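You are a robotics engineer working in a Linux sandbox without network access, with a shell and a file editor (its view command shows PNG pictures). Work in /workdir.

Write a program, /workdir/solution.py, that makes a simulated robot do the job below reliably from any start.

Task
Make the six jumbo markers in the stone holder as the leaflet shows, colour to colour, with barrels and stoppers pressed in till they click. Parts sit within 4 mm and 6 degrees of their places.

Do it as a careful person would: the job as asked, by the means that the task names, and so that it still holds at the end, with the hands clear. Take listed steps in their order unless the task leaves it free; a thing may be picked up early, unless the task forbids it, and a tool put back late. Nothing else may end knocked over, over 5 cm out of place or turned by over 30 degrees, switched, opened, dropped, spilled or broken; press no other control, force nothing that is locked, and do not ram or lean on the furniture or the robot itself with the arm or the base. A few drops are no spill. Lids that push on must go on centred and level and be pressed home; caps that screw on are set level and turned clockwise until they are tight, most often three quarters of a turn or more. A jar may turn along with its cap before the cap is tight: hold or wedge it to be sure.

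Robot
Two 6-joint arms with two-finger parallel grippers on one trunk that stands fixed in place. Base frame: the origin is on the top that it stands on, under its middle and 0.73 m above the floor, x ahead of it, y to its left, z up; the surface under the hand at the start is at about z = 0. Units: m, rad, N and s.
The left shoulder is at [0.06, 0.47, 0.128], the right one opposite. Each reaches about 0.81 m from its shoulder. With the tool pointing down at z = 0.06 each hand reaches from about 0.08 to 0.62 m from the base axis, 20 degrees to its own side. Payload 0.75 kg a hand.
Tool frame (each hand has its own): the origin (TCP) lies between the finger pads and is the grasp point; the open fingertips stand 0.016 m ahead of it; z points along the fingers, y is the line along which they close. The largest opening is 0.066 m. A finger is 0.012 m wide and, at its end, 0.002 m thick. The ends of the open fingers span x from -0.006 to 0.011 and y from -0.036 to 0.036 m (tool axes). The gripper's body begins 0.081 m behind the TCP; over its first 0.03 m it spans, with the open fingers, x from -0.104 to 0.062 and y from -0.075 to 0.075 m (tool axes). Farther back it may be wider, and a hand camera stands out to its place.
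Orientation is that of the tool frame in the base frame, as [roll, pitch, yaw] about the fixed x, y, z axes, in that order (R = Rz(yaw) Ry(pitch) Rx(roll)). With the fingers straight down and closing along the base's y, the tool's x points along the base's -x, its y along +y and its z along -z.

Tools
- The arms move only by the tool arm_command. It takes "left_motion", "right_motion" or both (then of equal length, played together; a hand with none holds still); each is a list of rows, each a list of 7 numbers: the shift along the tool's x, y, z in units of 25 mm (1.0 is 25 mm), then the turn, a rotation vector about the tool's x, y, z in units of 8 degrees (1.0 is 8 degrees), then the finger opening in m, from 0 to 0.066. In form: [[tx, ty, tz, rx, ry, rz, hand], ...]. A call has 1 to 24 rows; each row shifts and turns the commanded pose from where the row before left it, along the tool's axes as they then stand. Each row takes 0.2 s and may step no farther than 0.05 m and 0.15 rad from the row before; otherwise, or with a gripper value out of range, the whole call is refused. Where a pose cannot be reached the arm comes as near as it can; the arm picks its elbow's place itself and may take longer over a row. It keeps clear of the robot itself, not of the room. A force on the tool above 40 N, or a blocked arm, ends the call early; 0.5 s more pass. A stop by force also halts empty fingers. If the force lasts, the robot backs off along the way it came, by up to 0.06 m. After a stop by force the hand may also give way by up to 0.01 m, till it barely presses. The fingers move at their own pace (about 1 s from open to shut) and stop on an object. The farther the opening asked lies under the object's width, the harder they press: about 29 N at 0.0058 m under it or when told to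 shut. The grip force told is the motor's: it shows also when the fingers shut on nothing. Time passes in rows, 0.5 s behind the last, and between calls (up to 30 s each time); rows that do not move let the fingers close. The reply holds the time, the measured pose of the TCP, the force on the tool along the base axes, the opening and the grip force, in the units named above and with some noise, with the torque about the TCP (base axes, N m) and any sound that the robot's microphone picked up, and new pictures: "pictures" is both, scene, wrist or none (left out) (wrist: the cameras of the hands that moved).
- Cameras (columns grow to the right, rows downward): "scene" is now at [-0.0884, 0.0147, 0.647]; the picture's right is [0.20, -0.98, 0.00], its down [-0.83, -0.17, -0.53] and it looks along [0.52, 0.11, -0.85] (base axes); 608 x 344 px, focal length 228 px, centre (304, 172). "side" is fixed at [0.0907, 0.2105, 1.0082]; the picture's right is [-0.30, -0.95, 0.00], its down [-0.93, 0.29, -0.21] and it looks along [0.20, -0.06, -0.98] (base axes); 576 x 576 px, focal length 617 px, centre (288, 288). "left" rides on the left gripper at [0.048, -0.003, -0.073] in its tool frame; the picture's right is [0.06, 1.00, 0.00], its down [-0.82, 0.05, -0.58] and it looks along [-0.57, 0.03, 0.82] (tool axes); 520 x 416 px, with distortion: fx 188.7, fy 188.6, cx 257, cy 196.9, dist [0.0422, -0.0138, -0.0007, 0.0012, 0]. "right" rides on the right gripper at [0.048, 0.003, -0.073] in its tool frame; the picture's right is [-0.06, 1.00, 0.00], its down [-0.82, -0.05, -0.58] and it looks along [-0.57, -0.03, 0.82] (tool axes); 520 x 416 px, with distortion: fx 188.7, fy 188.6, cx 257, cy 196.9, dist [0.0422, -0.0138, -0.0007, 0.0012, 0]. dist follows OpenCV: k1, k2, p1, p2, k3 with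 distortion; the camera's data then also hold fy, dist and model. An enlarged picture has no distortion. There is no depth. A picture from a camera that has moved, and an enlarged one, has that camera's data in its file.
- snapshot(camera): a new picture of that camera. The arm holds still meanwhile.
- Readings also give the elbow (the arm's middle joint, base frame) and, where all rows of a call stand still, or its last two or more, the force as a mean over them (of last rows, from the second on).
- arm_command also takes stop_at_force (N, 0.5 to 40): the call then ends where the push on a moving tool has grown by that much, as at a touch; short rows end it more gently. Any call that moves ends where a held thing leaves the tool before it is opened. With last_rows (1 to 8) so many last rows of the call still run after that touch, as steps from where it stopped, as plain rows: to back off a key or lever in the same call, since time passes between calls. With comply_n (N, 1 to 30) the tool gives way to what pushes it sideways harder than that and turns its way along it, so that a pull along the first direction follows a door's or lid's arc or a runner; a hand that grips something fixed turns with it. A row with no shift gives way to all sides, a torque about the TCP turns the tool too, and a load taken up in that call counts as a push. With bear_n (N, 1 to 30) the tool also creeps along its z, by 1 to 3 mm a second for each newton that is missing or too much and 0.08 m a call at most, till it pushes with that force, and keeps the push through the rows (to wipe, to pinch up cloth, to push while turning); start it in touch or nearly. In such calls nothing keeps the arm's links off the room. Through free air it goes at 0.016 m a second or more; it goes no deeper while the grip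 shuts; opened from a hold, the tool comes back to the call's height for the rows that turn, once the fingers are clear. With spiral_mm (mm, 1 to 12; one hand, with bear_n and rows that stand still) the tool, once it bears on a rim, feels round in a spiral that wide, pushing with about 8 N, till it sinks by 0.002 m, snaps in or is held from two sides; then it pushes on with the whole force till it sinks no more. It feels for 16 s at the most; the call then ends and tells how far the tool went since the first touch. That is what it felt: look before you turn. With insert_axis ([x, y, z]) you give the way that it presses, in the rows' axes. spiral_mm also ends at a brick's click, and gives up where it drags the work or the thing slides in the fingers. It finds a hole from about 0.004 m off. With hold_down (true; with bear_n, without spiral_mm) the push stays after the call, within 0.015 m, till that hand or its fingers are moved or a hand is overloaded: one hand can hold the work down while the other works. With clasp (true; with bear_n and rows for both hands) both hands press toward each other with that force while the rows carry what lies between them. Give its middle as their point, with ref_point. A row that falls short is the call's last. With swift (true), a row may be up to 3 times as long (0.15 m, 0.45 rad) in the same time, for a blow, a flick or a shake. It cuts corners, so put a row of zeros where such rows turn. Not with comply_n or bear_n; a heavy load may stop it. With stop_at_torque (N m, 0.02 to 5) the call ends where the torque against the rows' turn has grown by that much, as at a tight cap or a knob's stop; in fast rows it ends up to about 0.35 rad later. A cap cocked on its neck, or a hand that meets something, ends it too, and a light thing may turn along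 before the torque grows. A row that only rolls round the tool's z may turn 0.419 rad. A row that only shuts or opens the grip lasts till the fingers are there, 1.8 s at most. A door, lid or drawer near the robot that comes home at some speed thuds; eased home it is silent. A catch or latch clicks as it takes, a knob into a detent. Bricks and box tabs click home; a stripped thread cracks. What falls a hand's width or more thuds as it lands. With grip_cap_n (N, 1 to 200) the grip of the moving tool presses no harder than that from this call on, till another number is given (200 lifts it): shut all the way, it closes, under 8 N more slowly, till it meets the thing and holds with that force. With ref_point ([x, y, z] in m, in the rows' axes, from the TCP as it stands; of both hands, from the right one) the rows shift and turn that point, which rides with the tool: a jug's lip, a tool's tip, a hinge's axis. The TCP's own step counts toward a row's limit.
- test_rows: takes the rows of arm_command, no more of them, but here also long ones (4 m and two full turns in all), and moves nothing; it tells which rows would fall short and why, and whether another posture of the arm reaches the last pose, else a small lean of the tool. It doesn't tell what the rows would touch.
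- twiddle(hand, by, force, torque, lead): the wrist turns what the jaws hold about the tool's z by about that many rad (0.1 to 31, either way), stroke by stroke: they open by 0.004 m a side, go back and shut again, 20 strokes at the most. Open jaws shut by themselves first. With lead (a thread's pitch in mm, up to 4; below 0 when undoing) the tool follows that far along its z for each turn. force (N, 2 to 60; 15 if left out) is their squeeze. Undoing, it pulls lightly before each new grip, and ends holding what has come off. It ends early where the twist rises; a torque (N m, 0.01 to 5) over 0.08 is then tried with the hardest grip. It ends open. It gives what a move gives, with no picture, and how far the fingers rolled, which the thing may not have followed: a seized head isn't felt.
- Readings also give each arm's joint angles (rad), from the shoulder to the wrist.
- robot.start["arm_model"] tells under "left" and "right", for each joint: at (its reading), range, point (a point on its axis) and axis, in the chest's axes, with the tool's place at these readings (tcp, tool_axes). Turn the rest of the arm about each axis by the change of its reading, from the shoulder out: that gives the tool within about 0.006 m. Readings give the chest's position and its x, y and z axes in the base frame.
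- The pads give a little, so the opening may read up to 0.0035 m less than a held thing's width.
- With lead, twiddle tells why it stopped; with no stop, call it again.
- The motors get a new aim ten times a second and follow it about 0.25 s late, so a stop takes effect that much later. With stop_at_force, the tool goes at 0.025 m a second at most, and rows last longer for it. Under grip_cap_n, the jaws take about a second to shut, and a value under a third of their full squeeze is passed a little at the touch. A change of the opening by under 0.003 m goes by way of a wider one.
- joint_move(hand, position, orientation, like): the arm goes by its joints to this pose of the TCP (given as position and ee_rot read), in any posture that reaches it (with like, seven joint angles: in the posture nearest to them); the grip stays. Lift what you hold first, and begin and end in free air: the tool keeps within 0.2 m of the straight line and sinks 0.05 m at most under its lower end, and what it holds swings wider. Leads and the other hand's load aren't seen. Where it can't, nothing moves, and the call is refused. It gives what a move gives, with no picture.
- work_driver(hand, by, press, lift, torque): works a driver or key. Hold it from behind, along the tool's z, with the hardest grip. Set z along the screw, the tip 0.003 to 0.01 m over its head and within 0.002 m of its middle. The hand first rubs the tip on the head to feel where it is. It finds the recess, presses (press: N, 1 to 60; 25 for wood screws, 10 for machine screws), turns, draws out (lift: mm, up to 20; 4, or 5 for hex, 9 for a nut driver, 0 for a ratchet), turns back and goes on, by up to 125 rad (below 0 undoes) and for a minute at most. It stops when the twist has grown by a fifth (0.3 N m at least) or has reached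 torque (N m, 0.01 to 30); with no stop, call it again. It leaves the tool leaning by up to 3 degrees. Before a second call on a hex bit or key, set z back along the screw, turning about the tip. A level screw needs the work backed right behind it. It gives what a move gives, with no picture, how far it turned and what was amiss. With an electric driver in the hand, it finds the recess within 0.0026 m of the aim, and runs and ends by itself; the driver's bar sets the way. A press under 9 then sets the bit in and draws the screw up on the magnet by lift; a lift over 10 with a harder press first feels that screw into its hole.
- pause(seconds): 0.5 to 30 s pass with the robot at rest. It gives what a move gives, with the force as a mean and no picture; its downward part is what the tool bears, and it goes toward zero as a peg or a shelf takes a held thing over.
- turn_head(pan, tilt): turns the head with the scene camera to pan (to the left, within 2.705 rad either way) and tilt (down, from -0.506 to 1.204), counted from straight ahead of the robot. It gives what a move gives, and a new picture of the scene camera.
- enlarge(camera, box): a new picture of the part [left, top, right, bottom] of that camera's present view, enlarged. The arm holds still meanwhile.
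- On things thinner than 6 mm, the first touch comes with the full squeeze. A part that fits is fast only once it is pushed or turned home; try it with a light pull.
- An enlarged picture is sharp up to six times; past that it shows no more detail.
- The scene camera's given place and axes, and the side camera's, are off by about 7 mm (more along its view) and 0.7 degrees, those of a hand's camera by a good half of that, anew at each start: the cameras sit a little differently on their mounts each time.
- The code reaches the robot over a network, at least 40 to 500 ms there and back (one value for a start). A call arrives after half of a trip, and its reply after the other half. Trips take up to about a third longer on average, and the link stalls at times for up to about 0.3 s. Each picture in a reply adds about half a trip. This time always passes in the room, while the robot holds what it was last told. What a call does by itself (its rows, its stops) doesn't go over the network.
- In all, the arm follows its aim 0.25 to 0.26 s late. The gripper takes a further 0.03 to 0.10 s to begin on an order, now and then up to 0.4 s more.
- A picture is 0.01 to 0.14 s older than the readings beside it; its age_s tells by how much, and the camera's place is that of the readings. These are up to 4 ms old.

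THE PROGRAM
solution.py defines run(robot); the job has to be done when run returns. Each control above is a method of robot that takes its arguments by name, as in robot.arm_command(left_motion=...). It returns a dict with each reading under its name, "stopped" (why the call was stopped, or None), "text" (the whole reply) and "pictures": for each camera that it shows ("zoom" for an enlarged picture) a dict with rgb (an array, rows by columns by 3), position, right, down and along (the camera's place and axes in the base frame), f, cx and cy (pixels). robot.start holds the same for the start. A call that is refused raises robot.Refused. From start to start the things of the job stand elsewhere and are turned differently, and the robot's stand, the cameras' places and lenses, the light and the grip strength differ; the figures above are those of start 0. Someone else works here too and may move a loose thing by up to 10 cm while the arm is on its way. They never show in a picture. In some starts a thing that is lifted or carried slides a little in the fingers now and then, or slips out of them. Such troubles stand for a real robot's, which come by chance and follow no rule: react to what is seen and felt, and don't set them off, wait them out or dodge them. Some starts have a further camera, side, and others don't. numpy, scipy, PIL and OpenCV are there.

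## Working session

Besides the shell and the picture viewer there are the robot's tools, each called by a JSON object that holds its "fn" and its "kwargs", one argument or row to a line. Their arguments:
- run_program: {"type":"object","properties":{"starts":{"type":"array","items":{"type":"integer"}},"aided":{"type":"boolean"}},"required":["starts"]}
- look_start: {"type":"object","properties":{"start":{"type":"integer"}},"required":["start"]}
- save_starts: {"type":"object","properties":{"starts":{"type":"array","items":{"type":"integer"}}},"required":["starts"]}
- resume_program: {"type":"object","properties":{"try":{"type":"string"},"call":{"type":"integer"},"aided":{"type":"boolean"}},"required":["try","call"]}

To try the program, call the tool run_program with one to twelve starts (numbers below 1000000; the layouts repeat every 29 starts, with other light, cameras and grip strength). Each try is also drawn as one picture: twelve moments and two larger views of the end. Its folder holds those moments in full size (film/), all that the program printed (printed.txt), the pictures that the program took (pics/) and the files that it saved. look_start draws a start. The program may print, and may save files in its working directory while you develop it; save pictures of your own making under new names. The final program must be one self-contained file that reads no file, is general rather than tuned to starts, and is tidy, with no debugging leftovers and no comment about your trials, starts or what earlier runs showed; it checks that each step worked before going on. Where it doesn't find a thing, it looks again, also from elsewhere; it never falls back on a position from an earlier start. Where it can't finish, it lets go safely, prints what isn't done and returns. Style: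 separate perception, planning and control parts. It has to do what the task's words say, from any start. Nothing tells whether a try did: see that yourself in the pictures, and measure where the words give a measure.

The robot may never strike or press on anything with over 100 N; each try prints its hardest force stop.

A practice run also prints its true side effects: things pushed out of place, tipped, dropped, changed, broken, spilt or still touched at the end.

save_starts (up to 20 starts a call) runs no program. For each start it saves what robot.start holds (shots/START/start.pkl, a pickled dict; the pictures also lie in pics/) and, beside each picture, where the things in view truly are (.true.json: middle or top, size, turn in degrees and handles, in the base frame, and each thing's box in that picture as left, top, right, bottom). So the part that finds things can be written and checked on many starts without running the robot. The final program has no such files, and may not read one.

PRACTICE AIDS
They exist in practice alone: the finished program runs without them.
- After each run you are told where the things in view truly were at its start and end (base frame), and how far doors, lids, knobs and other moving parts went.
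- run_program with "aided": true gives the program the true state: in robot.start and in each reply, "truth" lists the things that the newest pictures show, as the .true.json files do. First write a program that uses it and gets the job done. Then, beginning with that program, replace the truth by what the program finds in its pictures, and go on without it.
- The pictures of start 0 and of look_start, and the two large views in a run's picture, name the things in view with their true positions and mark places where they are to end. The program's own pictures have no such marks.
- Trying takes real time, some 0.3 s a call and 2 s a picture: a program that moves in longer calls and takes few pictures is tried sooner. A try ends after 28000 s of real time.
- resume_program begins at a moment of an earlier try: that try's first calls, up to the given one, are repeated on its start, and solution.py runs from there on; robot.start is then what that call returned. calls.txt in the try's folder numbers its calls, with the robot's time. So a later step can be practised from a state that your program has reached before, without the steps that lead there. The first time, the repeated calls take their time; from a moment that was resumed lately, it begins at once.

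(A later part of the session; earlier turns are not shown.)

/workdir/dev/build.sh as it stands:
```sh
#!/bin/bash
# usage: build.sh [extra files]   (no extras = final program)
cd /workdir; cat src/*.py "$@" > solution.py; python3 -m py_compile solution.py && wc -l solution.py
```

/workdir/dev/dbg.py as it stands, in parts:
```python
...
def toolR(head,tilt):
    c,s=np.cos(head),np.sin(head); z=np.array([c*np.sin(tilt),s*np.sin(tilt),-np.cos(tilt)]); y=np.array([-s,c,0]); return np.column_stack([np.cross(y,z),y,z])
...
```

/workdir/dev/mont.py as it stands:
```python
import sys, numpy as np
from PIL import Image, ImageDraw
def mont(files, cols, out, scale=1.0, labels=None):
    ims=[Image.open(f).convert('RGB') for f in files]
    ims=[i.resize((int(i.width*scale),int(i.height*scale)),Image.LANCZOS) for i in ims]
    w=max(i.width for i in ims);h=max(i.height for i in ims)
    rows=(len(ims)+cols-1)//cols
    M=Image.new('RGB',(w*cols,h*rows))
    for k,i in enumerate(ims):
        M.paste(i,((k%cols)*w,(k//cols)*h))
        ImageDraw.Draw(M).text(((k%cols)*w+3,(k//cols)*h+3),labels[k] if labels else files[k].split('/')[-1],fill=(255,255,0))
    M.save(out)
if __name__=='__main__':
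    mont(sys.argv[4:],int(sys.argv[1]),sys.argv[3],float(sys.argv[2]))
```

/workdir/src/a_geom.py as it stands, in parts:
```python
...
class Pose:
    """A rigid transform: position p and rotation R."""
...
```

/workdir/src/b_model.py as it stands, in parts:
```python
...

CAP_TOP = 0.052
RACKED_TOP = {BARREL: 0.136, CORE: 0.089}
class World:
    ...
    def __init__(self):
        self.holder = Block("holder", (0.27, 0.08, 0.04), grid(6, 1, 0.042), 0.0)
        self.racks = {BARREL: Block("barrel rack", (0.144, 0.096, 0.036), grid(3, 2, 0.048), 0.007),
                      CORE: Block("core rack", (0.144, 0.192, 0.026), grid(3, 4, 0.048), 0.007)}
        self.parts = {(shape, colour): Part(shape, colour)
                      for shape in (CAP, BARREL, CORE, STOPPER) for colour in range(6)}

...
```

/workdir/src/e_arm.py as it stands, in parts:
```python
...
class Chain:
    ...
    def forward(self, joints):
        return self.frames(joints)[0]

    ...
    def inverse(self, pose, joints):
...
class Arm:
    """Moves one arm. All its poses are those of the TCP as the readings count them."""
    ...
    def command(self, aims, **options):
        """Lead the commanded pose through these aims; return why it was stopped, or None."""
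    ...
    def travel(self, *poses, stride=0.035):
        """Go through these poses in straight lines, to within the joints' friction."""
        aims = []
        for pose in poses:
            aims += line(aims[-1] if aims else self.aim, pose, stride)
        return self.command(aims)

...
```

View /workdir/dev/m1.png

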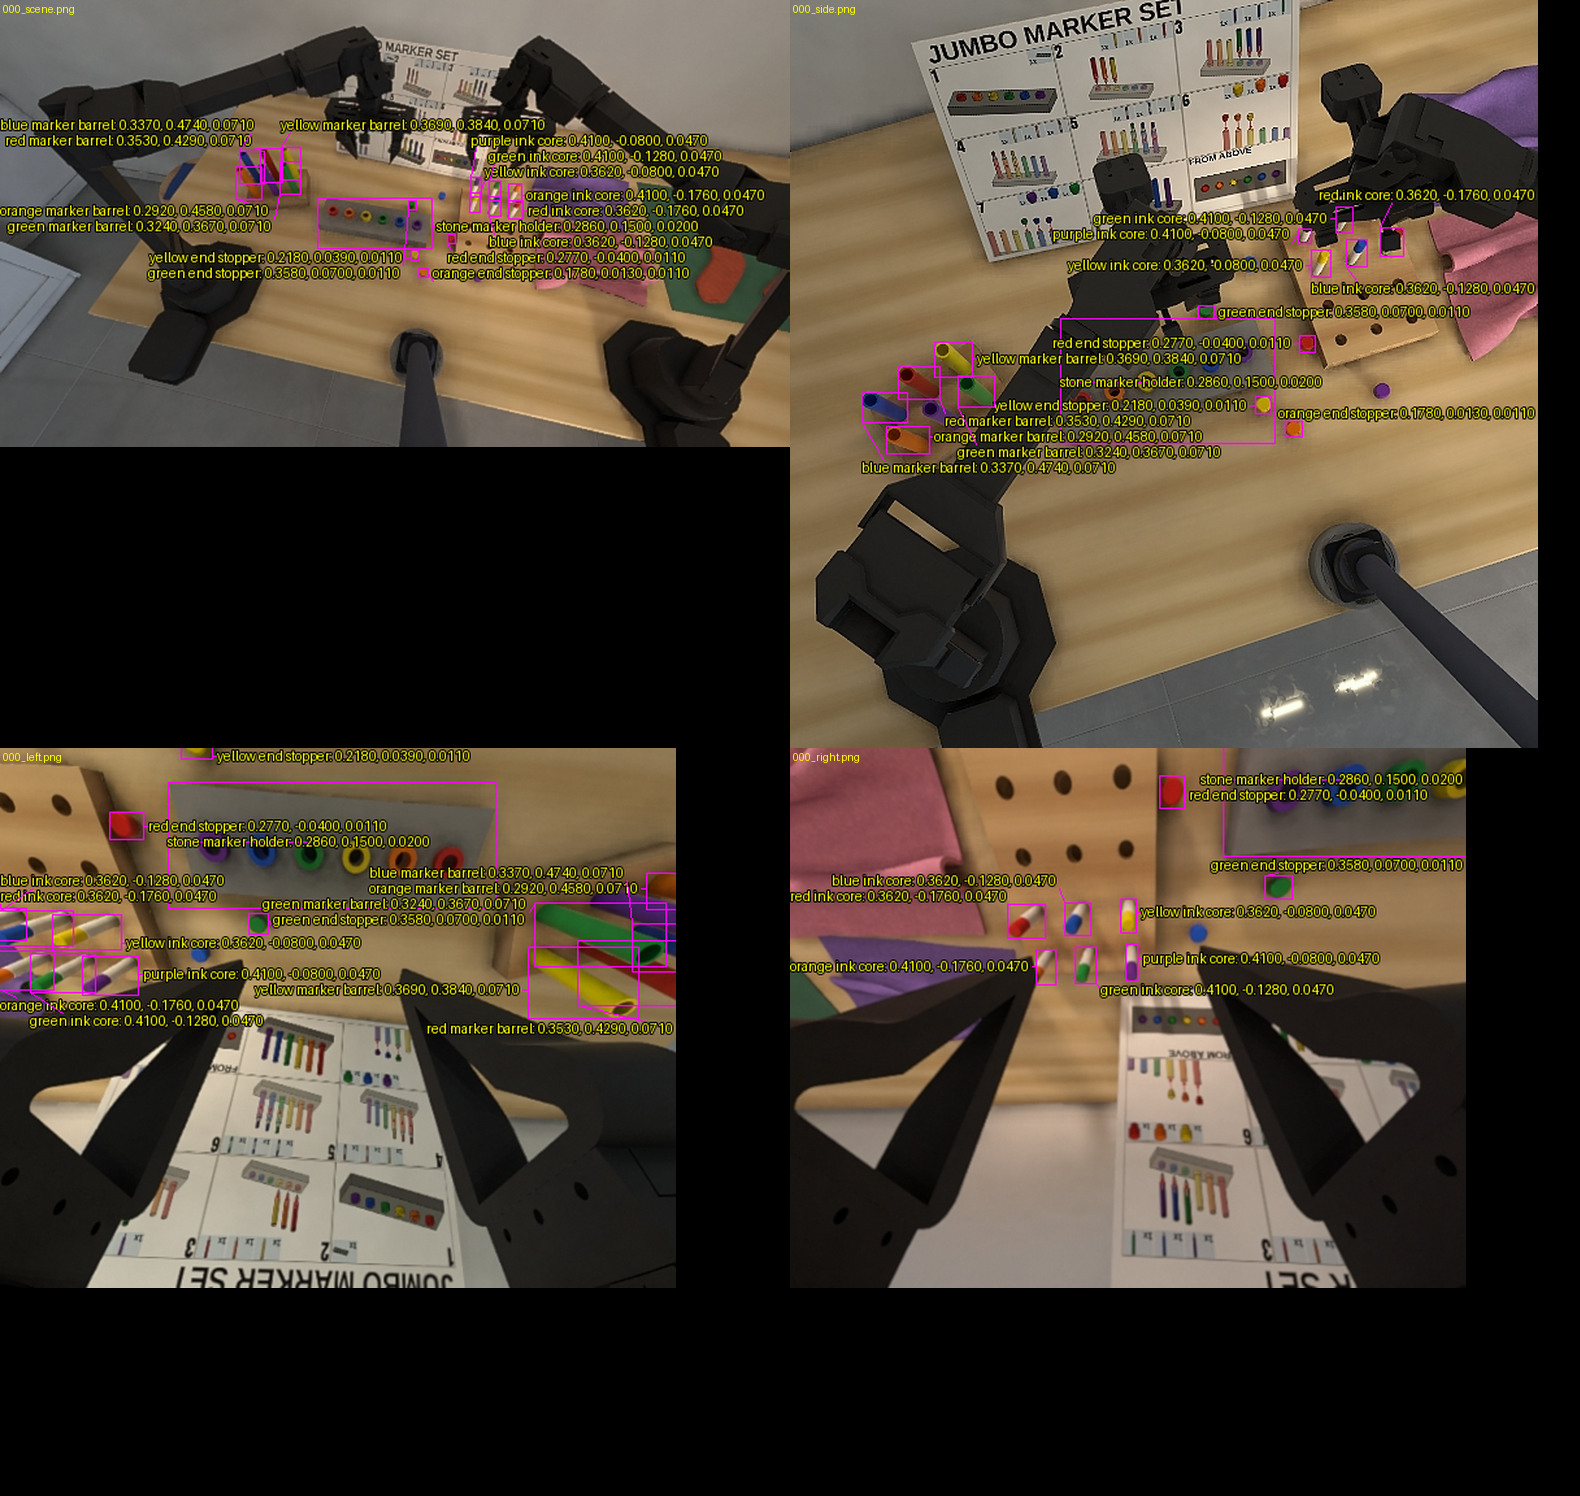

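```bash
cd /workdir/runs/007_start0; python3 ../../dev/mont.py 3 0.6 ../../dev/m1.png d_l02_pick.png d_l03_pick.png d_l04_place.png d_l06_place.png d_l08_in.png d_l11_place.png; cat printed.txt | cut -c1-220 | head -70
```

```text
mount [ 50.22   1.75 -77.28] 1.0
   [l t=4.2 n=12 p=[350.8 429.7 180.3] e=[-1.24  0.59  1.21] f=[ 0.3 -0.8  2.9] w=39.9 gf=0.1]  
look l02_pick 534 0.69 dp [-0.41 -0.    0.21] dR [-0.35 -0.82  0.93] stated [ 46.82  -3.07 -71.82]
   [l t=7.0 n=4 p=[350.6 427.  151.3] e=[-0.3  -1.    0.86] f=[1.  0.  3.4] w=39.9 gf=0.0]  
   [l t=8.6 n=5 p=[352.4 429.3 158. ] e=[-0.4  -0.77  2.01] f=[0.1 0.4 2.9] w=39.9 gf=0.1]  
look l03_pick 464 0.64 dp [-0.47  0.06  0.24] dR [-0.26 -0.93  0.91] stated [ 46.91  -2.88 -72.23]
  own fit [ 0.87 -0.13 -0.94] [0. 0. 1.] 0.9344262295081968
   [l t=11.8 n=4 p=[353.9 428.4 133.4] e=[ 0.31 -1.03  3.55] f=[ 0.3 -0.2  3. ] w=39.9 gf=0.0]  
  grasp miss [ 0.51 -0.48  1.52]
   [l t=12.9 n=1 p=[354.  428.3 132.4] e=[ 0.41 -1.13  2.55] f=[ 0.5 -0.2  5.8] w=16.9 gf=29.2]  
  expect [-3.93  0.48 -2.97] [-17.71   0.04]
   [l t=14.9 n=7 p=[351.8 429.  172.9] e=[-2.21 -0.61 -6.95] f=[ 1.1 -0.4 -4.2] w=16.7 gf=29.2]  
   [l t=15.9 n=2 p=[352.1 429.2 241.1] e=[-1.91 -0.41 -8.75] f=[ 1.4 -0.2 -3.2] w=16.7 gf=28.9]  
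   [l t=17.7 n=6 p=[283.6 259.3 256.9] e=[-2.3   4.52 -2.44] f=[-2.6  3.3 -2.5] w=16.7 gf=29.1]  
   [l t=18.7 n=2 p=[287.8 256.  208.7] e=[1.9  1.22 4.36] f=[-0.6 -0.5  2.5] w=16.7 gf=28.9]  
  held [-3.13  0.05 -4.02] axis [-14.28  -0.29] 129 0.7
look l04_place 357 0.97 dp [-0.4  -0.09 11.84] dR [-1.04 -0.53  0.43] stated [ 47.08  -2.53 -71.31]
   [l t=22.7 n=5 p=[285.9 254.6 168.3] e=[0.87 0.18 3.97] f=[ 0.7 -0.3  3.5] w=16.7 gf=29.1]  
   [l t=24.3 n=5 p=[286.2 255.2 170.3] e=[0.27 0.81 3.36] f=[-1.1  0.8  0.9] w=16.7 gf=29.5]  
   [l t=25.7 n=4 p=[287.3 254.9 171.4] e=[0.79 1.11 3.84] f=[-0.6 -0.3  3. ] w=16.7 gf=28.7]  
   [l t=27.1 n=4 p=[286.6 253.7 171.2] e=[0.63 0.19 4.12] f=[ 0.3 -0.2  3.9] w=16.7 gf=28.5]  
   [l t=28.4 n=4 p=[285.2 254.  171.6] e=[-0.95 -0.41  4.79] f=[ 1.2 -0.1  2.5] w=16.7 gf=29.1]  
  held [-2.95  0.05 -4.26] axis [-14.19  -0.01] 152 0.83
look l05_place 256 0.95 dp [-0.4  -0.23 12.54] dR [-1.08 -0.5   0.44] stated [ 47.01  -2.24 -72.1 ]
  tip miss [-1.37 -1.62  5.56]
   [l t=31.2 n=4 p=[285.7 254.4 167.6] e=[-1.33 -1.97  4.15] f=[0.1 0.  2.9] w=16.7 gf=29.1]  
   [l t=32.8 n=5 p=[287.3 256.3 170. ] e=[-0.99 -0.26  4.12] f=[-0.1  0.4  2.7] w=16.7 gf=29.0]  
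   [l t=34.1 n=4 p=[286.  254.6 170.8] e=[-1.94 -0.25  4.89] f=[ 0.1 -0.3  4.2] w=16.7 gf=28.8]  
   [l t=35.5 n=4 p=[288.7 253.4 169.6] e=[-0.17 -1.46  4.46] f=[ 0.9 -1.1  2.9] w=16.7 gf=28.7]  
   [l t=36.9 n=4 p=[287.2 254.2 170.5] e=[ 0.09 -1.86  4.91] f=[-0.2 -0.1  3.7] w=16.7 gf=28.2]  
  held [-3.16  0.05 -3.98] axis [-14.3   -0.04] 150 0.82
look l06_place 253 0.93 dp [-0.34 -0.21 12.45] dR [-1.04 -0.53  0.45] stated [ 46.66  -2.49 -71.99]
  tip miss [ 0.34 -0.5   4.15]
   [l t=39.2 n=1 p=[287.  254.6 165. ] e=[-0.05 -1.51  4.4 ] f=[0.1 0.4 2.4] w=16.7 gf=29.1]  
  tip [ 0.14 -0.1  -1.35]
   [l t=39.9 n=1 p=[286.8 254.7 160.2] e=[-0.19 -1.45  4.59] f=[ 0.7 -0.1  2.8] w=16.7 gf=29.4]  
  tip [-0.07 -0.   -6.15]
   [l t=40.7 n=1 p=[287.  254.4 155.3] e=[ 0.07 -1.79  4.68] f=[-0.1 -0.7  4.7] w=16.7 gf=28.5]  
  tip [  0.31  -0.3  -11.05]
   [l t=41.5 n=1 p=[286.9 254.4 151.1] e=[ 0.02 -1.84  5.47] f=[-0.4  1.3  4.4] w=16.7 gf=29.1]  
  tip [  0.21  -0.3  -15.25]
   [l t=42.3 n=1 p=[287.1 254.1 147.5] e=[ 0.29 -2.19  6.86] f=[-1.3  1.   8.1] w=16.7 gf=28.7]  
  tip [  0.86  -0.86 -18.85]
   [l t=43.0 n=1 p=[288.  253.1 145.1] e=[ 1.27 -3.26  9.45] f=[ 0.6 -0.3 10.2] w=16.6 gf=29.2]  
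  tip [  2.68  -2.73 -21.25]
  held [-3.47  0.04 -4.16] axis [-15.96  -0.05] 141 0.77
look l07_in 209 0.89 dp [-0.25 -0.26 12.56] dR [-1.14 -0.45  0.43] stated [ 47.4   -2.14 -71.8 ]
   [l t=45.2 n=1 p=[288.  253.3 141.3] e=[ 1.27 -3.06  9.65] f=[ 0.   0.3 10.2] w=16.6 gf=29.0]  
  tip [  0.22  -0.56 -24.68]
   [l t=45.9 n=1 p=[287.9 253.3 136.7] e=[ 1.17 -3.06  9.05] f=[-0.6 -0.6 10. ] w=16.6 gf=28.5]   heard: snap
  tip [  0.12  -0.56 -29.28]
   [l t=46.7 n=1 p=[288.9 252.4 135.7] e=[ 2.17 -3.96 12.05] f=[-1.6  1.3 18.6] w=16.6 gf=29.2]  
  tip [  1.67  -1.98 -30.29]
   [l t=47.5 n=1 p=[290.7 251.3 135.2] e=[ 3.97 -5.06 15.55] f=[-3.1  2.5 23.7] w=16.6 gf=28.6]  
  tip [  4.57  -4.13 -30.8 ]
   [l t=48.2 n=1 p=[292.1 250.  135. ] e=[ 5.37 -6.36 19.35] f=[-2.9  2.4 29. ] w=16.6 gf=29.2]  
  tip [  6.89  -6.3  -30.99]
   [l t=49.0 n=1 p=[293.5 248.8 134.5] e=[ 6.77 -7.56 22.85] f=[-2.8  2.2 33.1] w=16.6 gf=28.9]  
  tip [  9.49  -8.81 -31.46]
  held [-7.09  0.05 -1.19] axis [-26.88  -0.05] 87 0.48
look l08_in 245 0.93 dp [-0.6  -0.31 12.9 ] dR [-1.03 -0.52  0.34] stated [ 47.16  -2.33 -72.08]
   [l t=51.5 n=1 p=[293.  249.3 134.7] e=[-0.5  0.5  0.2] f=[-1.3  0.4  4.5] w=16.6 gf=29.2]  
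   [l t=52.9 n=1 p=[293.1 249.6 134.8] e=[-0.4  0.8  0.3] f=[-1.   0.6 -0.6] w=34.6 gf=0.0]  
   [l t=54.7 n=6 p=[292.3 249.  167.7] e=[-1.2   0.22 -6.86] f=[ 0.9 -1.4 -3.1] w=34.6 gf=0.0]  
[{'name': 'red marker barrel', 'centre': [0.286, 0.255, 0.076], 'size': [0.019, 0.019, 0.13], 'yaw': -110.0, 'tilt': 0, 'foot_top_z': [0.011, 0.141]}]
   [l t=56.9 n=8 p=[291.3 455.  171.3] e=[-1.78 -2.88  5.14] f=[ 0.5 -0.1  2.9] w=39.4 gf=0.1]  
look l09_pick 348 0.76 dp [-0.62 -0.47  0.35] dR [-0.18 -0.92  0.75] stated [ 46.66  -3.   -71.91]
   [l t=59.9 n=4 p=[290.2 457.3 155.3] e=[-1.67 -2.01  4.15] f=[ 0.  -0.3  3.1] w=39.4 gf=0.0]  
   [l t=61.3 n=4 p=[293.9 458.8 154.8] e=[-0.92 -1.23  2.27] f=[ 0.2 -0.3  2.7] w=39.4 gf=0.1]  
   [l t=62.7 n=4 p=[292.8 457.  156.4] e=[-1.27 -2.28  1.96] f=[ 0.3 -0.2  3.8] w=39.4 gf=0.0]  
```

View /workdir/dev/m1.png

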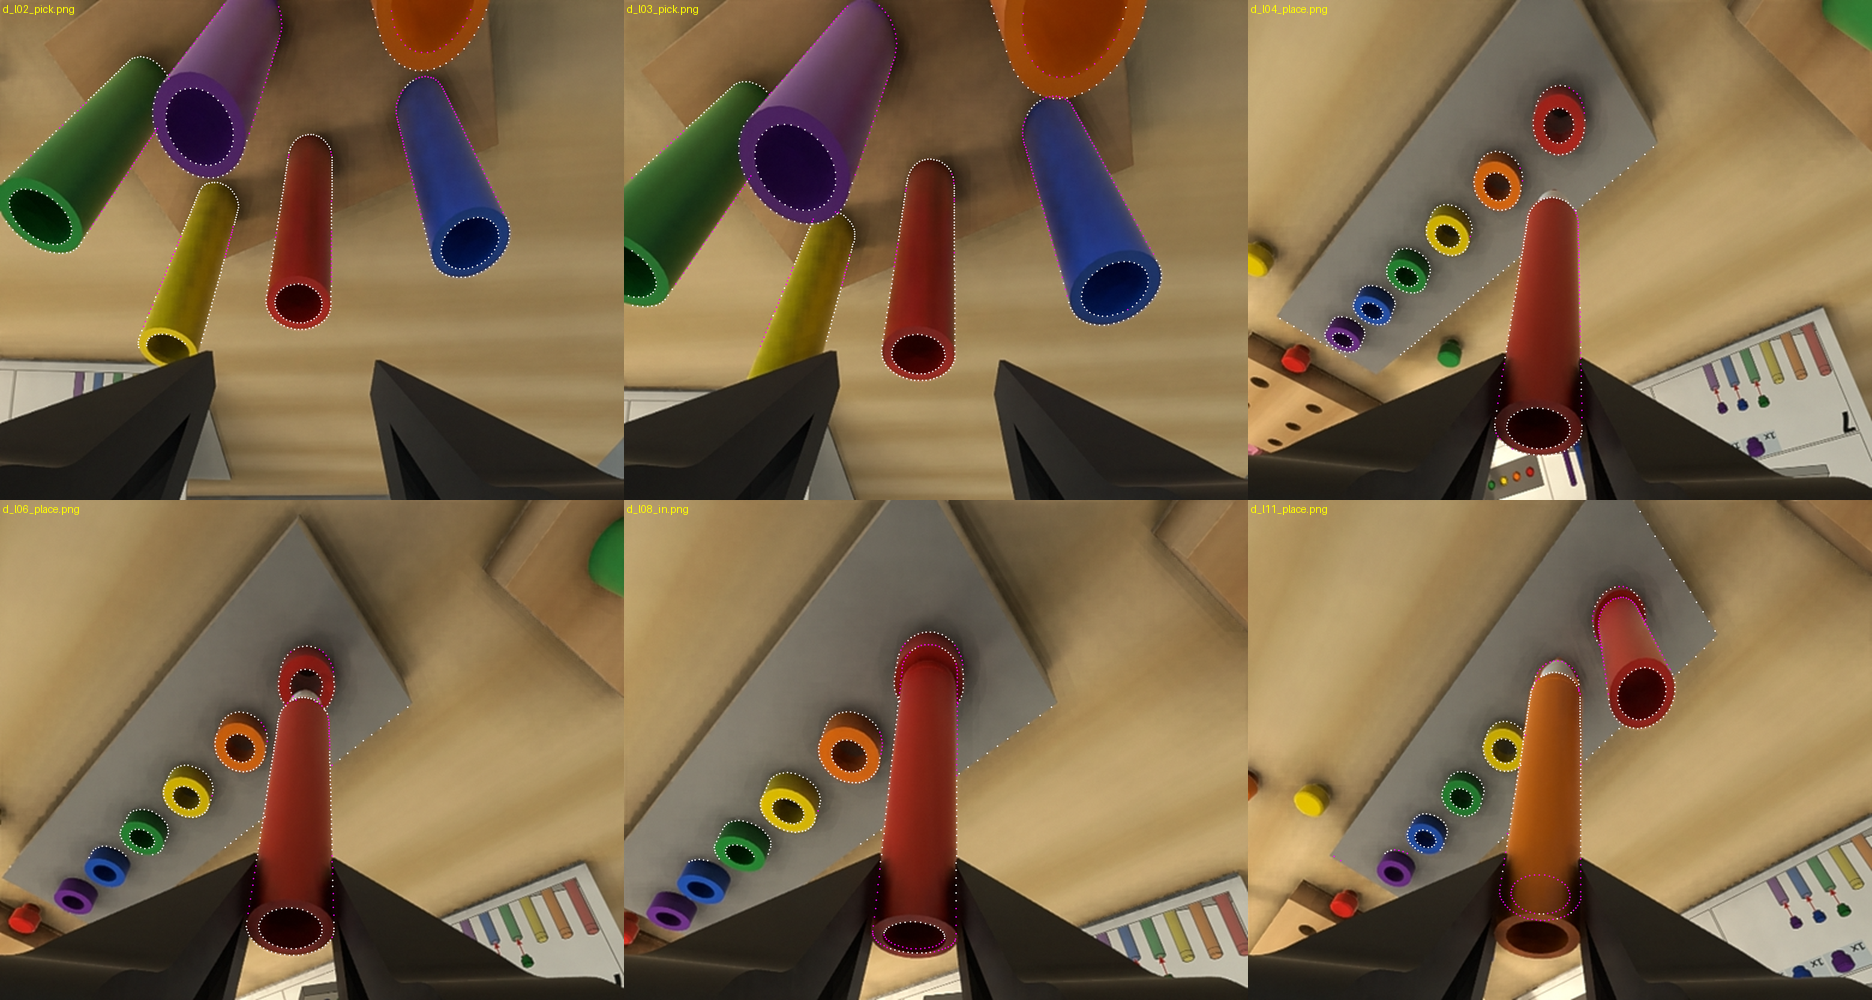

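```bash
cd /workdir; sed -i 's/CAP_TOP = 0.052/CAP_TOP = 0.041/; s/(0.27, 0.08, 0.04), grid(6/(0.27, 0.08, 0.029), grid(6/' src/b_model.py
cat > dev/x2.py <<'EOF'
def run(robot):
    VERB[0]=0; out={}
    for side,P,tilt in (('left',(0.3,0.1,0.22),0.4),('right',(0.3,-0.1,0.22),0.6)):
        A=Arm(robot,side); sh=A.chain.points[0]
        T=Pose(P,toolR(np.arctan2(P[1]-sh[1],P[0]-sh[0]),tilt)); home=A.aim
        if side=='left':
            B=Arm(robot,'right'); B.travel(Pose((0.3,-0.3,0.22),B.aim.R))
        else: A=B
        A.travel(T); q0=A.chain.inverse(T,A.joints); rec=[]
        seq=list(np.arange(0,30,3))+list(np.arange(30,-30,-3))+list(np.arange(-30,31,3))+[30]*8+[10]*3+[20]*3+[30]*3+[0]*3+[-30]*8+[30]*8
        for d in seq:
            c=q0+d*1e-3; A.command([A.chain.forward(c)]); rec.append((A.reply['time'],d,*(A.chain.inverse(A.pose,q0)-q0)*1e3,*(A.joints-q0)*1e3))
        out[side]=np.array(rec); print(side,q0,A.reply[side+'_ee_rot'],A.reply[side+'_position'])
        A.travel(Pose((0.3,0.3 if side=='left' else -0.3,0.22),home.R))
    pickle.dump(out,open('hyst.pkl','wb'))
EOF
dev/build.sh dev/dbg.py dev/x2.py
```

```text
700 solution.py
```

{"fn": "run_program", "kwargs": {
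  "starts": [0,5]
}}

```text
start 0: the program ran to its end; ended at 148 s after 179 calls; force stops 0; side effects: none; picture: runs/008_start0/film.png
truly, at the start (base frame, m): stone marker holder middle [0.286, 0.15, 0.02], turned -90.0 degrees; red ink core middle [0.362, -0.176, 0.047], turned -90.0 degrees; orange ink core middle [0.41, -0.176, 0.047], turned -90.0 degrees; yellow ink core middle [0.362, -0.08, 0.047], turned -90.0 degrees; green ink core middle [0.41, -0.128, 0.047], turned -90.0 degrees; blue ink core middle [0.362, -0.128, 0.047], turned -90.0 degrees; purple ink core middle [0.41, -0.08, 0.047], turned -90.0 degrees; red marker barrel middle [0.353, 0.429, 0.071], turned -70.0 degrees; red end stopper middle [0.277, -0.04, 0.011], turned -147.0 degrees; orange marker barrel middle [0.292, 0.458, 0.071], turned -70.0 degrees; orange end stopper middle [0.178, 0.013, 0.011], turned -59.0 degrees; yellow marker barrel middle [0.369, 0.384, 0.071], turned -70.0 degrees; yellow end stopper middle [0.218, 0.039, 0.011], turned -107.0 degrees; green marker barrel middle [0.324, 0.367, 0.071], turned -70.0 degrees; green end stopper middle [0.358, 0.07, 0.011], turned -52.0 degrees; blue marker barrel middle [0.337, 0.474, 0.071], turned -70.0 degrees
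truly, at the end (base frame, m): stone marker holder middle [0.286, 0.15, 0.02], turned -90.0 degrees; red ink core middle [0.362, -0.176, 0.047], turned -90.0 degrees; orange ink core middle [0.41, -0.176, 0.047], turned -90.0 degrees; yellow ink core middle [0.362, -0.08, 0.047], turned -90.0 degrees; green ink core middle [0.41, -0.128, 0.047], turned -90.0 degrees; blue ink core middle [0.362, -0.128, 0.047], turned -90.0 degrees; purple ink core middle [0.41, -0.08, 0.047], turned -90.0 degrees; red marker barrel middle [0.353, 0.429, 0.071], turned -70.0 degrees; red end stopper middle [0.277, -0.04, 0.011], turned -147.0 degrees; orange marker barrel middle [0.292, 0.458, 0.071], turned -70.0 degrees; orange end stopper middle [0.178, 0.013, 0.011], turned -59.0 degrees; yellow marker barrel middle [0.369, 0.384, 0.071], turned -70.0 degrees; yellow end stopper middle [0.218, 0.039, 0.011], turned -107.0 degrees; green marker barrel middle [0.324, 0.367, 0.071], turned -70.0 degrees; green end stopper middle [0.358, 0.07, 0.011], turned -52.0 degrees; blue marker barrel middle [0.337, 0.474, 0.071], turned -70.0 degrees
left [ 1.    0.02  1.63  0.    1.09 -0.  ] [-3.109, 0.321, 2.159] [0.2816, 0.0995, 0.1979]
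right [ 1.   -0.09  1.82  0.    0.81 -0.  ] [3.1, 0.524, -2.171] [0.2808, -0.1002, 0.1953]

start 5: the program ran to its end; ended at 166 s after 179 calls; force stops 0; side effects: none; picture: runs/008_start5/film.png
truly, at the start (base frame, m): stone marker holder middle [0.184, 0.129, 0.02], turned -44.0 degrees; red ink core middle [0.347, -0.153, 0.047], turned -90.0 degrees; orange ink core middle [0.395, -0.153, 0.047], turned -90.0 degrees; yellow ink core middle [0.347, -0.057, 0.047], turned -90.0 degrees; green ink core middle [0.395, -0.105, 0.047], turned -90.0 degrees; blue ink core middle [0.347, -0.105, 0.047], turned -90.0 degrees; purple ink core middle [0.395, -0.057, 0.047], turned -90.0 degrees; red marker barrel middle [0.364, 0.372, 0.071], turned -126.0 degrees; red end stopper middle [0.421, 0.032, 0.011], turned 36.0 degrees; orange marker barrel middle [0.353, 0.439, 0.071], turned -126.0 degrees; orange end stopper middle [0.372, 0.041, 0.011], turned 75.0 degrees; yellow marker barrel middle [0.335, 0.334, 0.071], turned -126.0 degrees; yellow end stopper middle [0.466, -0.167, 0.011], turned -137.0 degrees; green marker barrel middle [0.297, 0.362, 0.071], turned -126.0 degrees; green end stopper middle [0.309, -0.212, 0.011], turned -177.0 degrees; blue marker barrel middle [0.392, 0.411, 0.071], turned -126.0 degrees
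truly, at the end (base frame, m): stone marker holder middle [0.184, 0.129, 0.02], turned -44.0 degrees; red ink core middle [0.347, -0.153, 0.047], turned -90.0 degrees; orange ink core middle [0.395, -0.153, 0.047], turned -90.0 degrees; yellow ink core middle [0.347, -0.057, 0.047], turned -90.0 degrees; green ink core middle [0.395, -0.105, 0.047], turned -90.0 degrees; blue ink core middle [0.347, -0.105, 0.047], turned -90.0 degrees; purple ink core middle [0.395, -0.057, 0.047], turned -90.0 degrees; red marker barrel middle [0.364, 0.372, 0.071], turned -126.0 degrees; red end stopper middle [0.421, 0.032, 0.011], turned 36.0 degrees; orange marker barrel middle [0.353, 0.439, 0.071], turned -126.0 degrees; orange end stopper middle [0.372, 0.041, 0.011], turned 75.0 degrees; yellow marker barrel middle [0.335, 0.334, 0.071], turned -126.0 degrees; yellow end stopper middle [0.466, -0.167, 0.011], turned -137.0 degrees; green marker barrel middle [0.297, 0.362, 0.071], turned -126.0 degrees; green end stopper middle [0.309, -0.212, 0.011], turned -177.0 degrees; blue marker barrel middle [0.392, 0.411, 0.071], turned -126.0 degrees
left [ 1.    0.02  1.63  0.    1.1  -0.  ] [-3.108, 0.321, 2.154] [0.281, 0.0984, 0.1981]
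right [ 1.   -0.09  1.82 -0.    0.81 -0.  ] [3.1, 0.522, -2.169] [0.2807, -0.0993, 0.1952]
```

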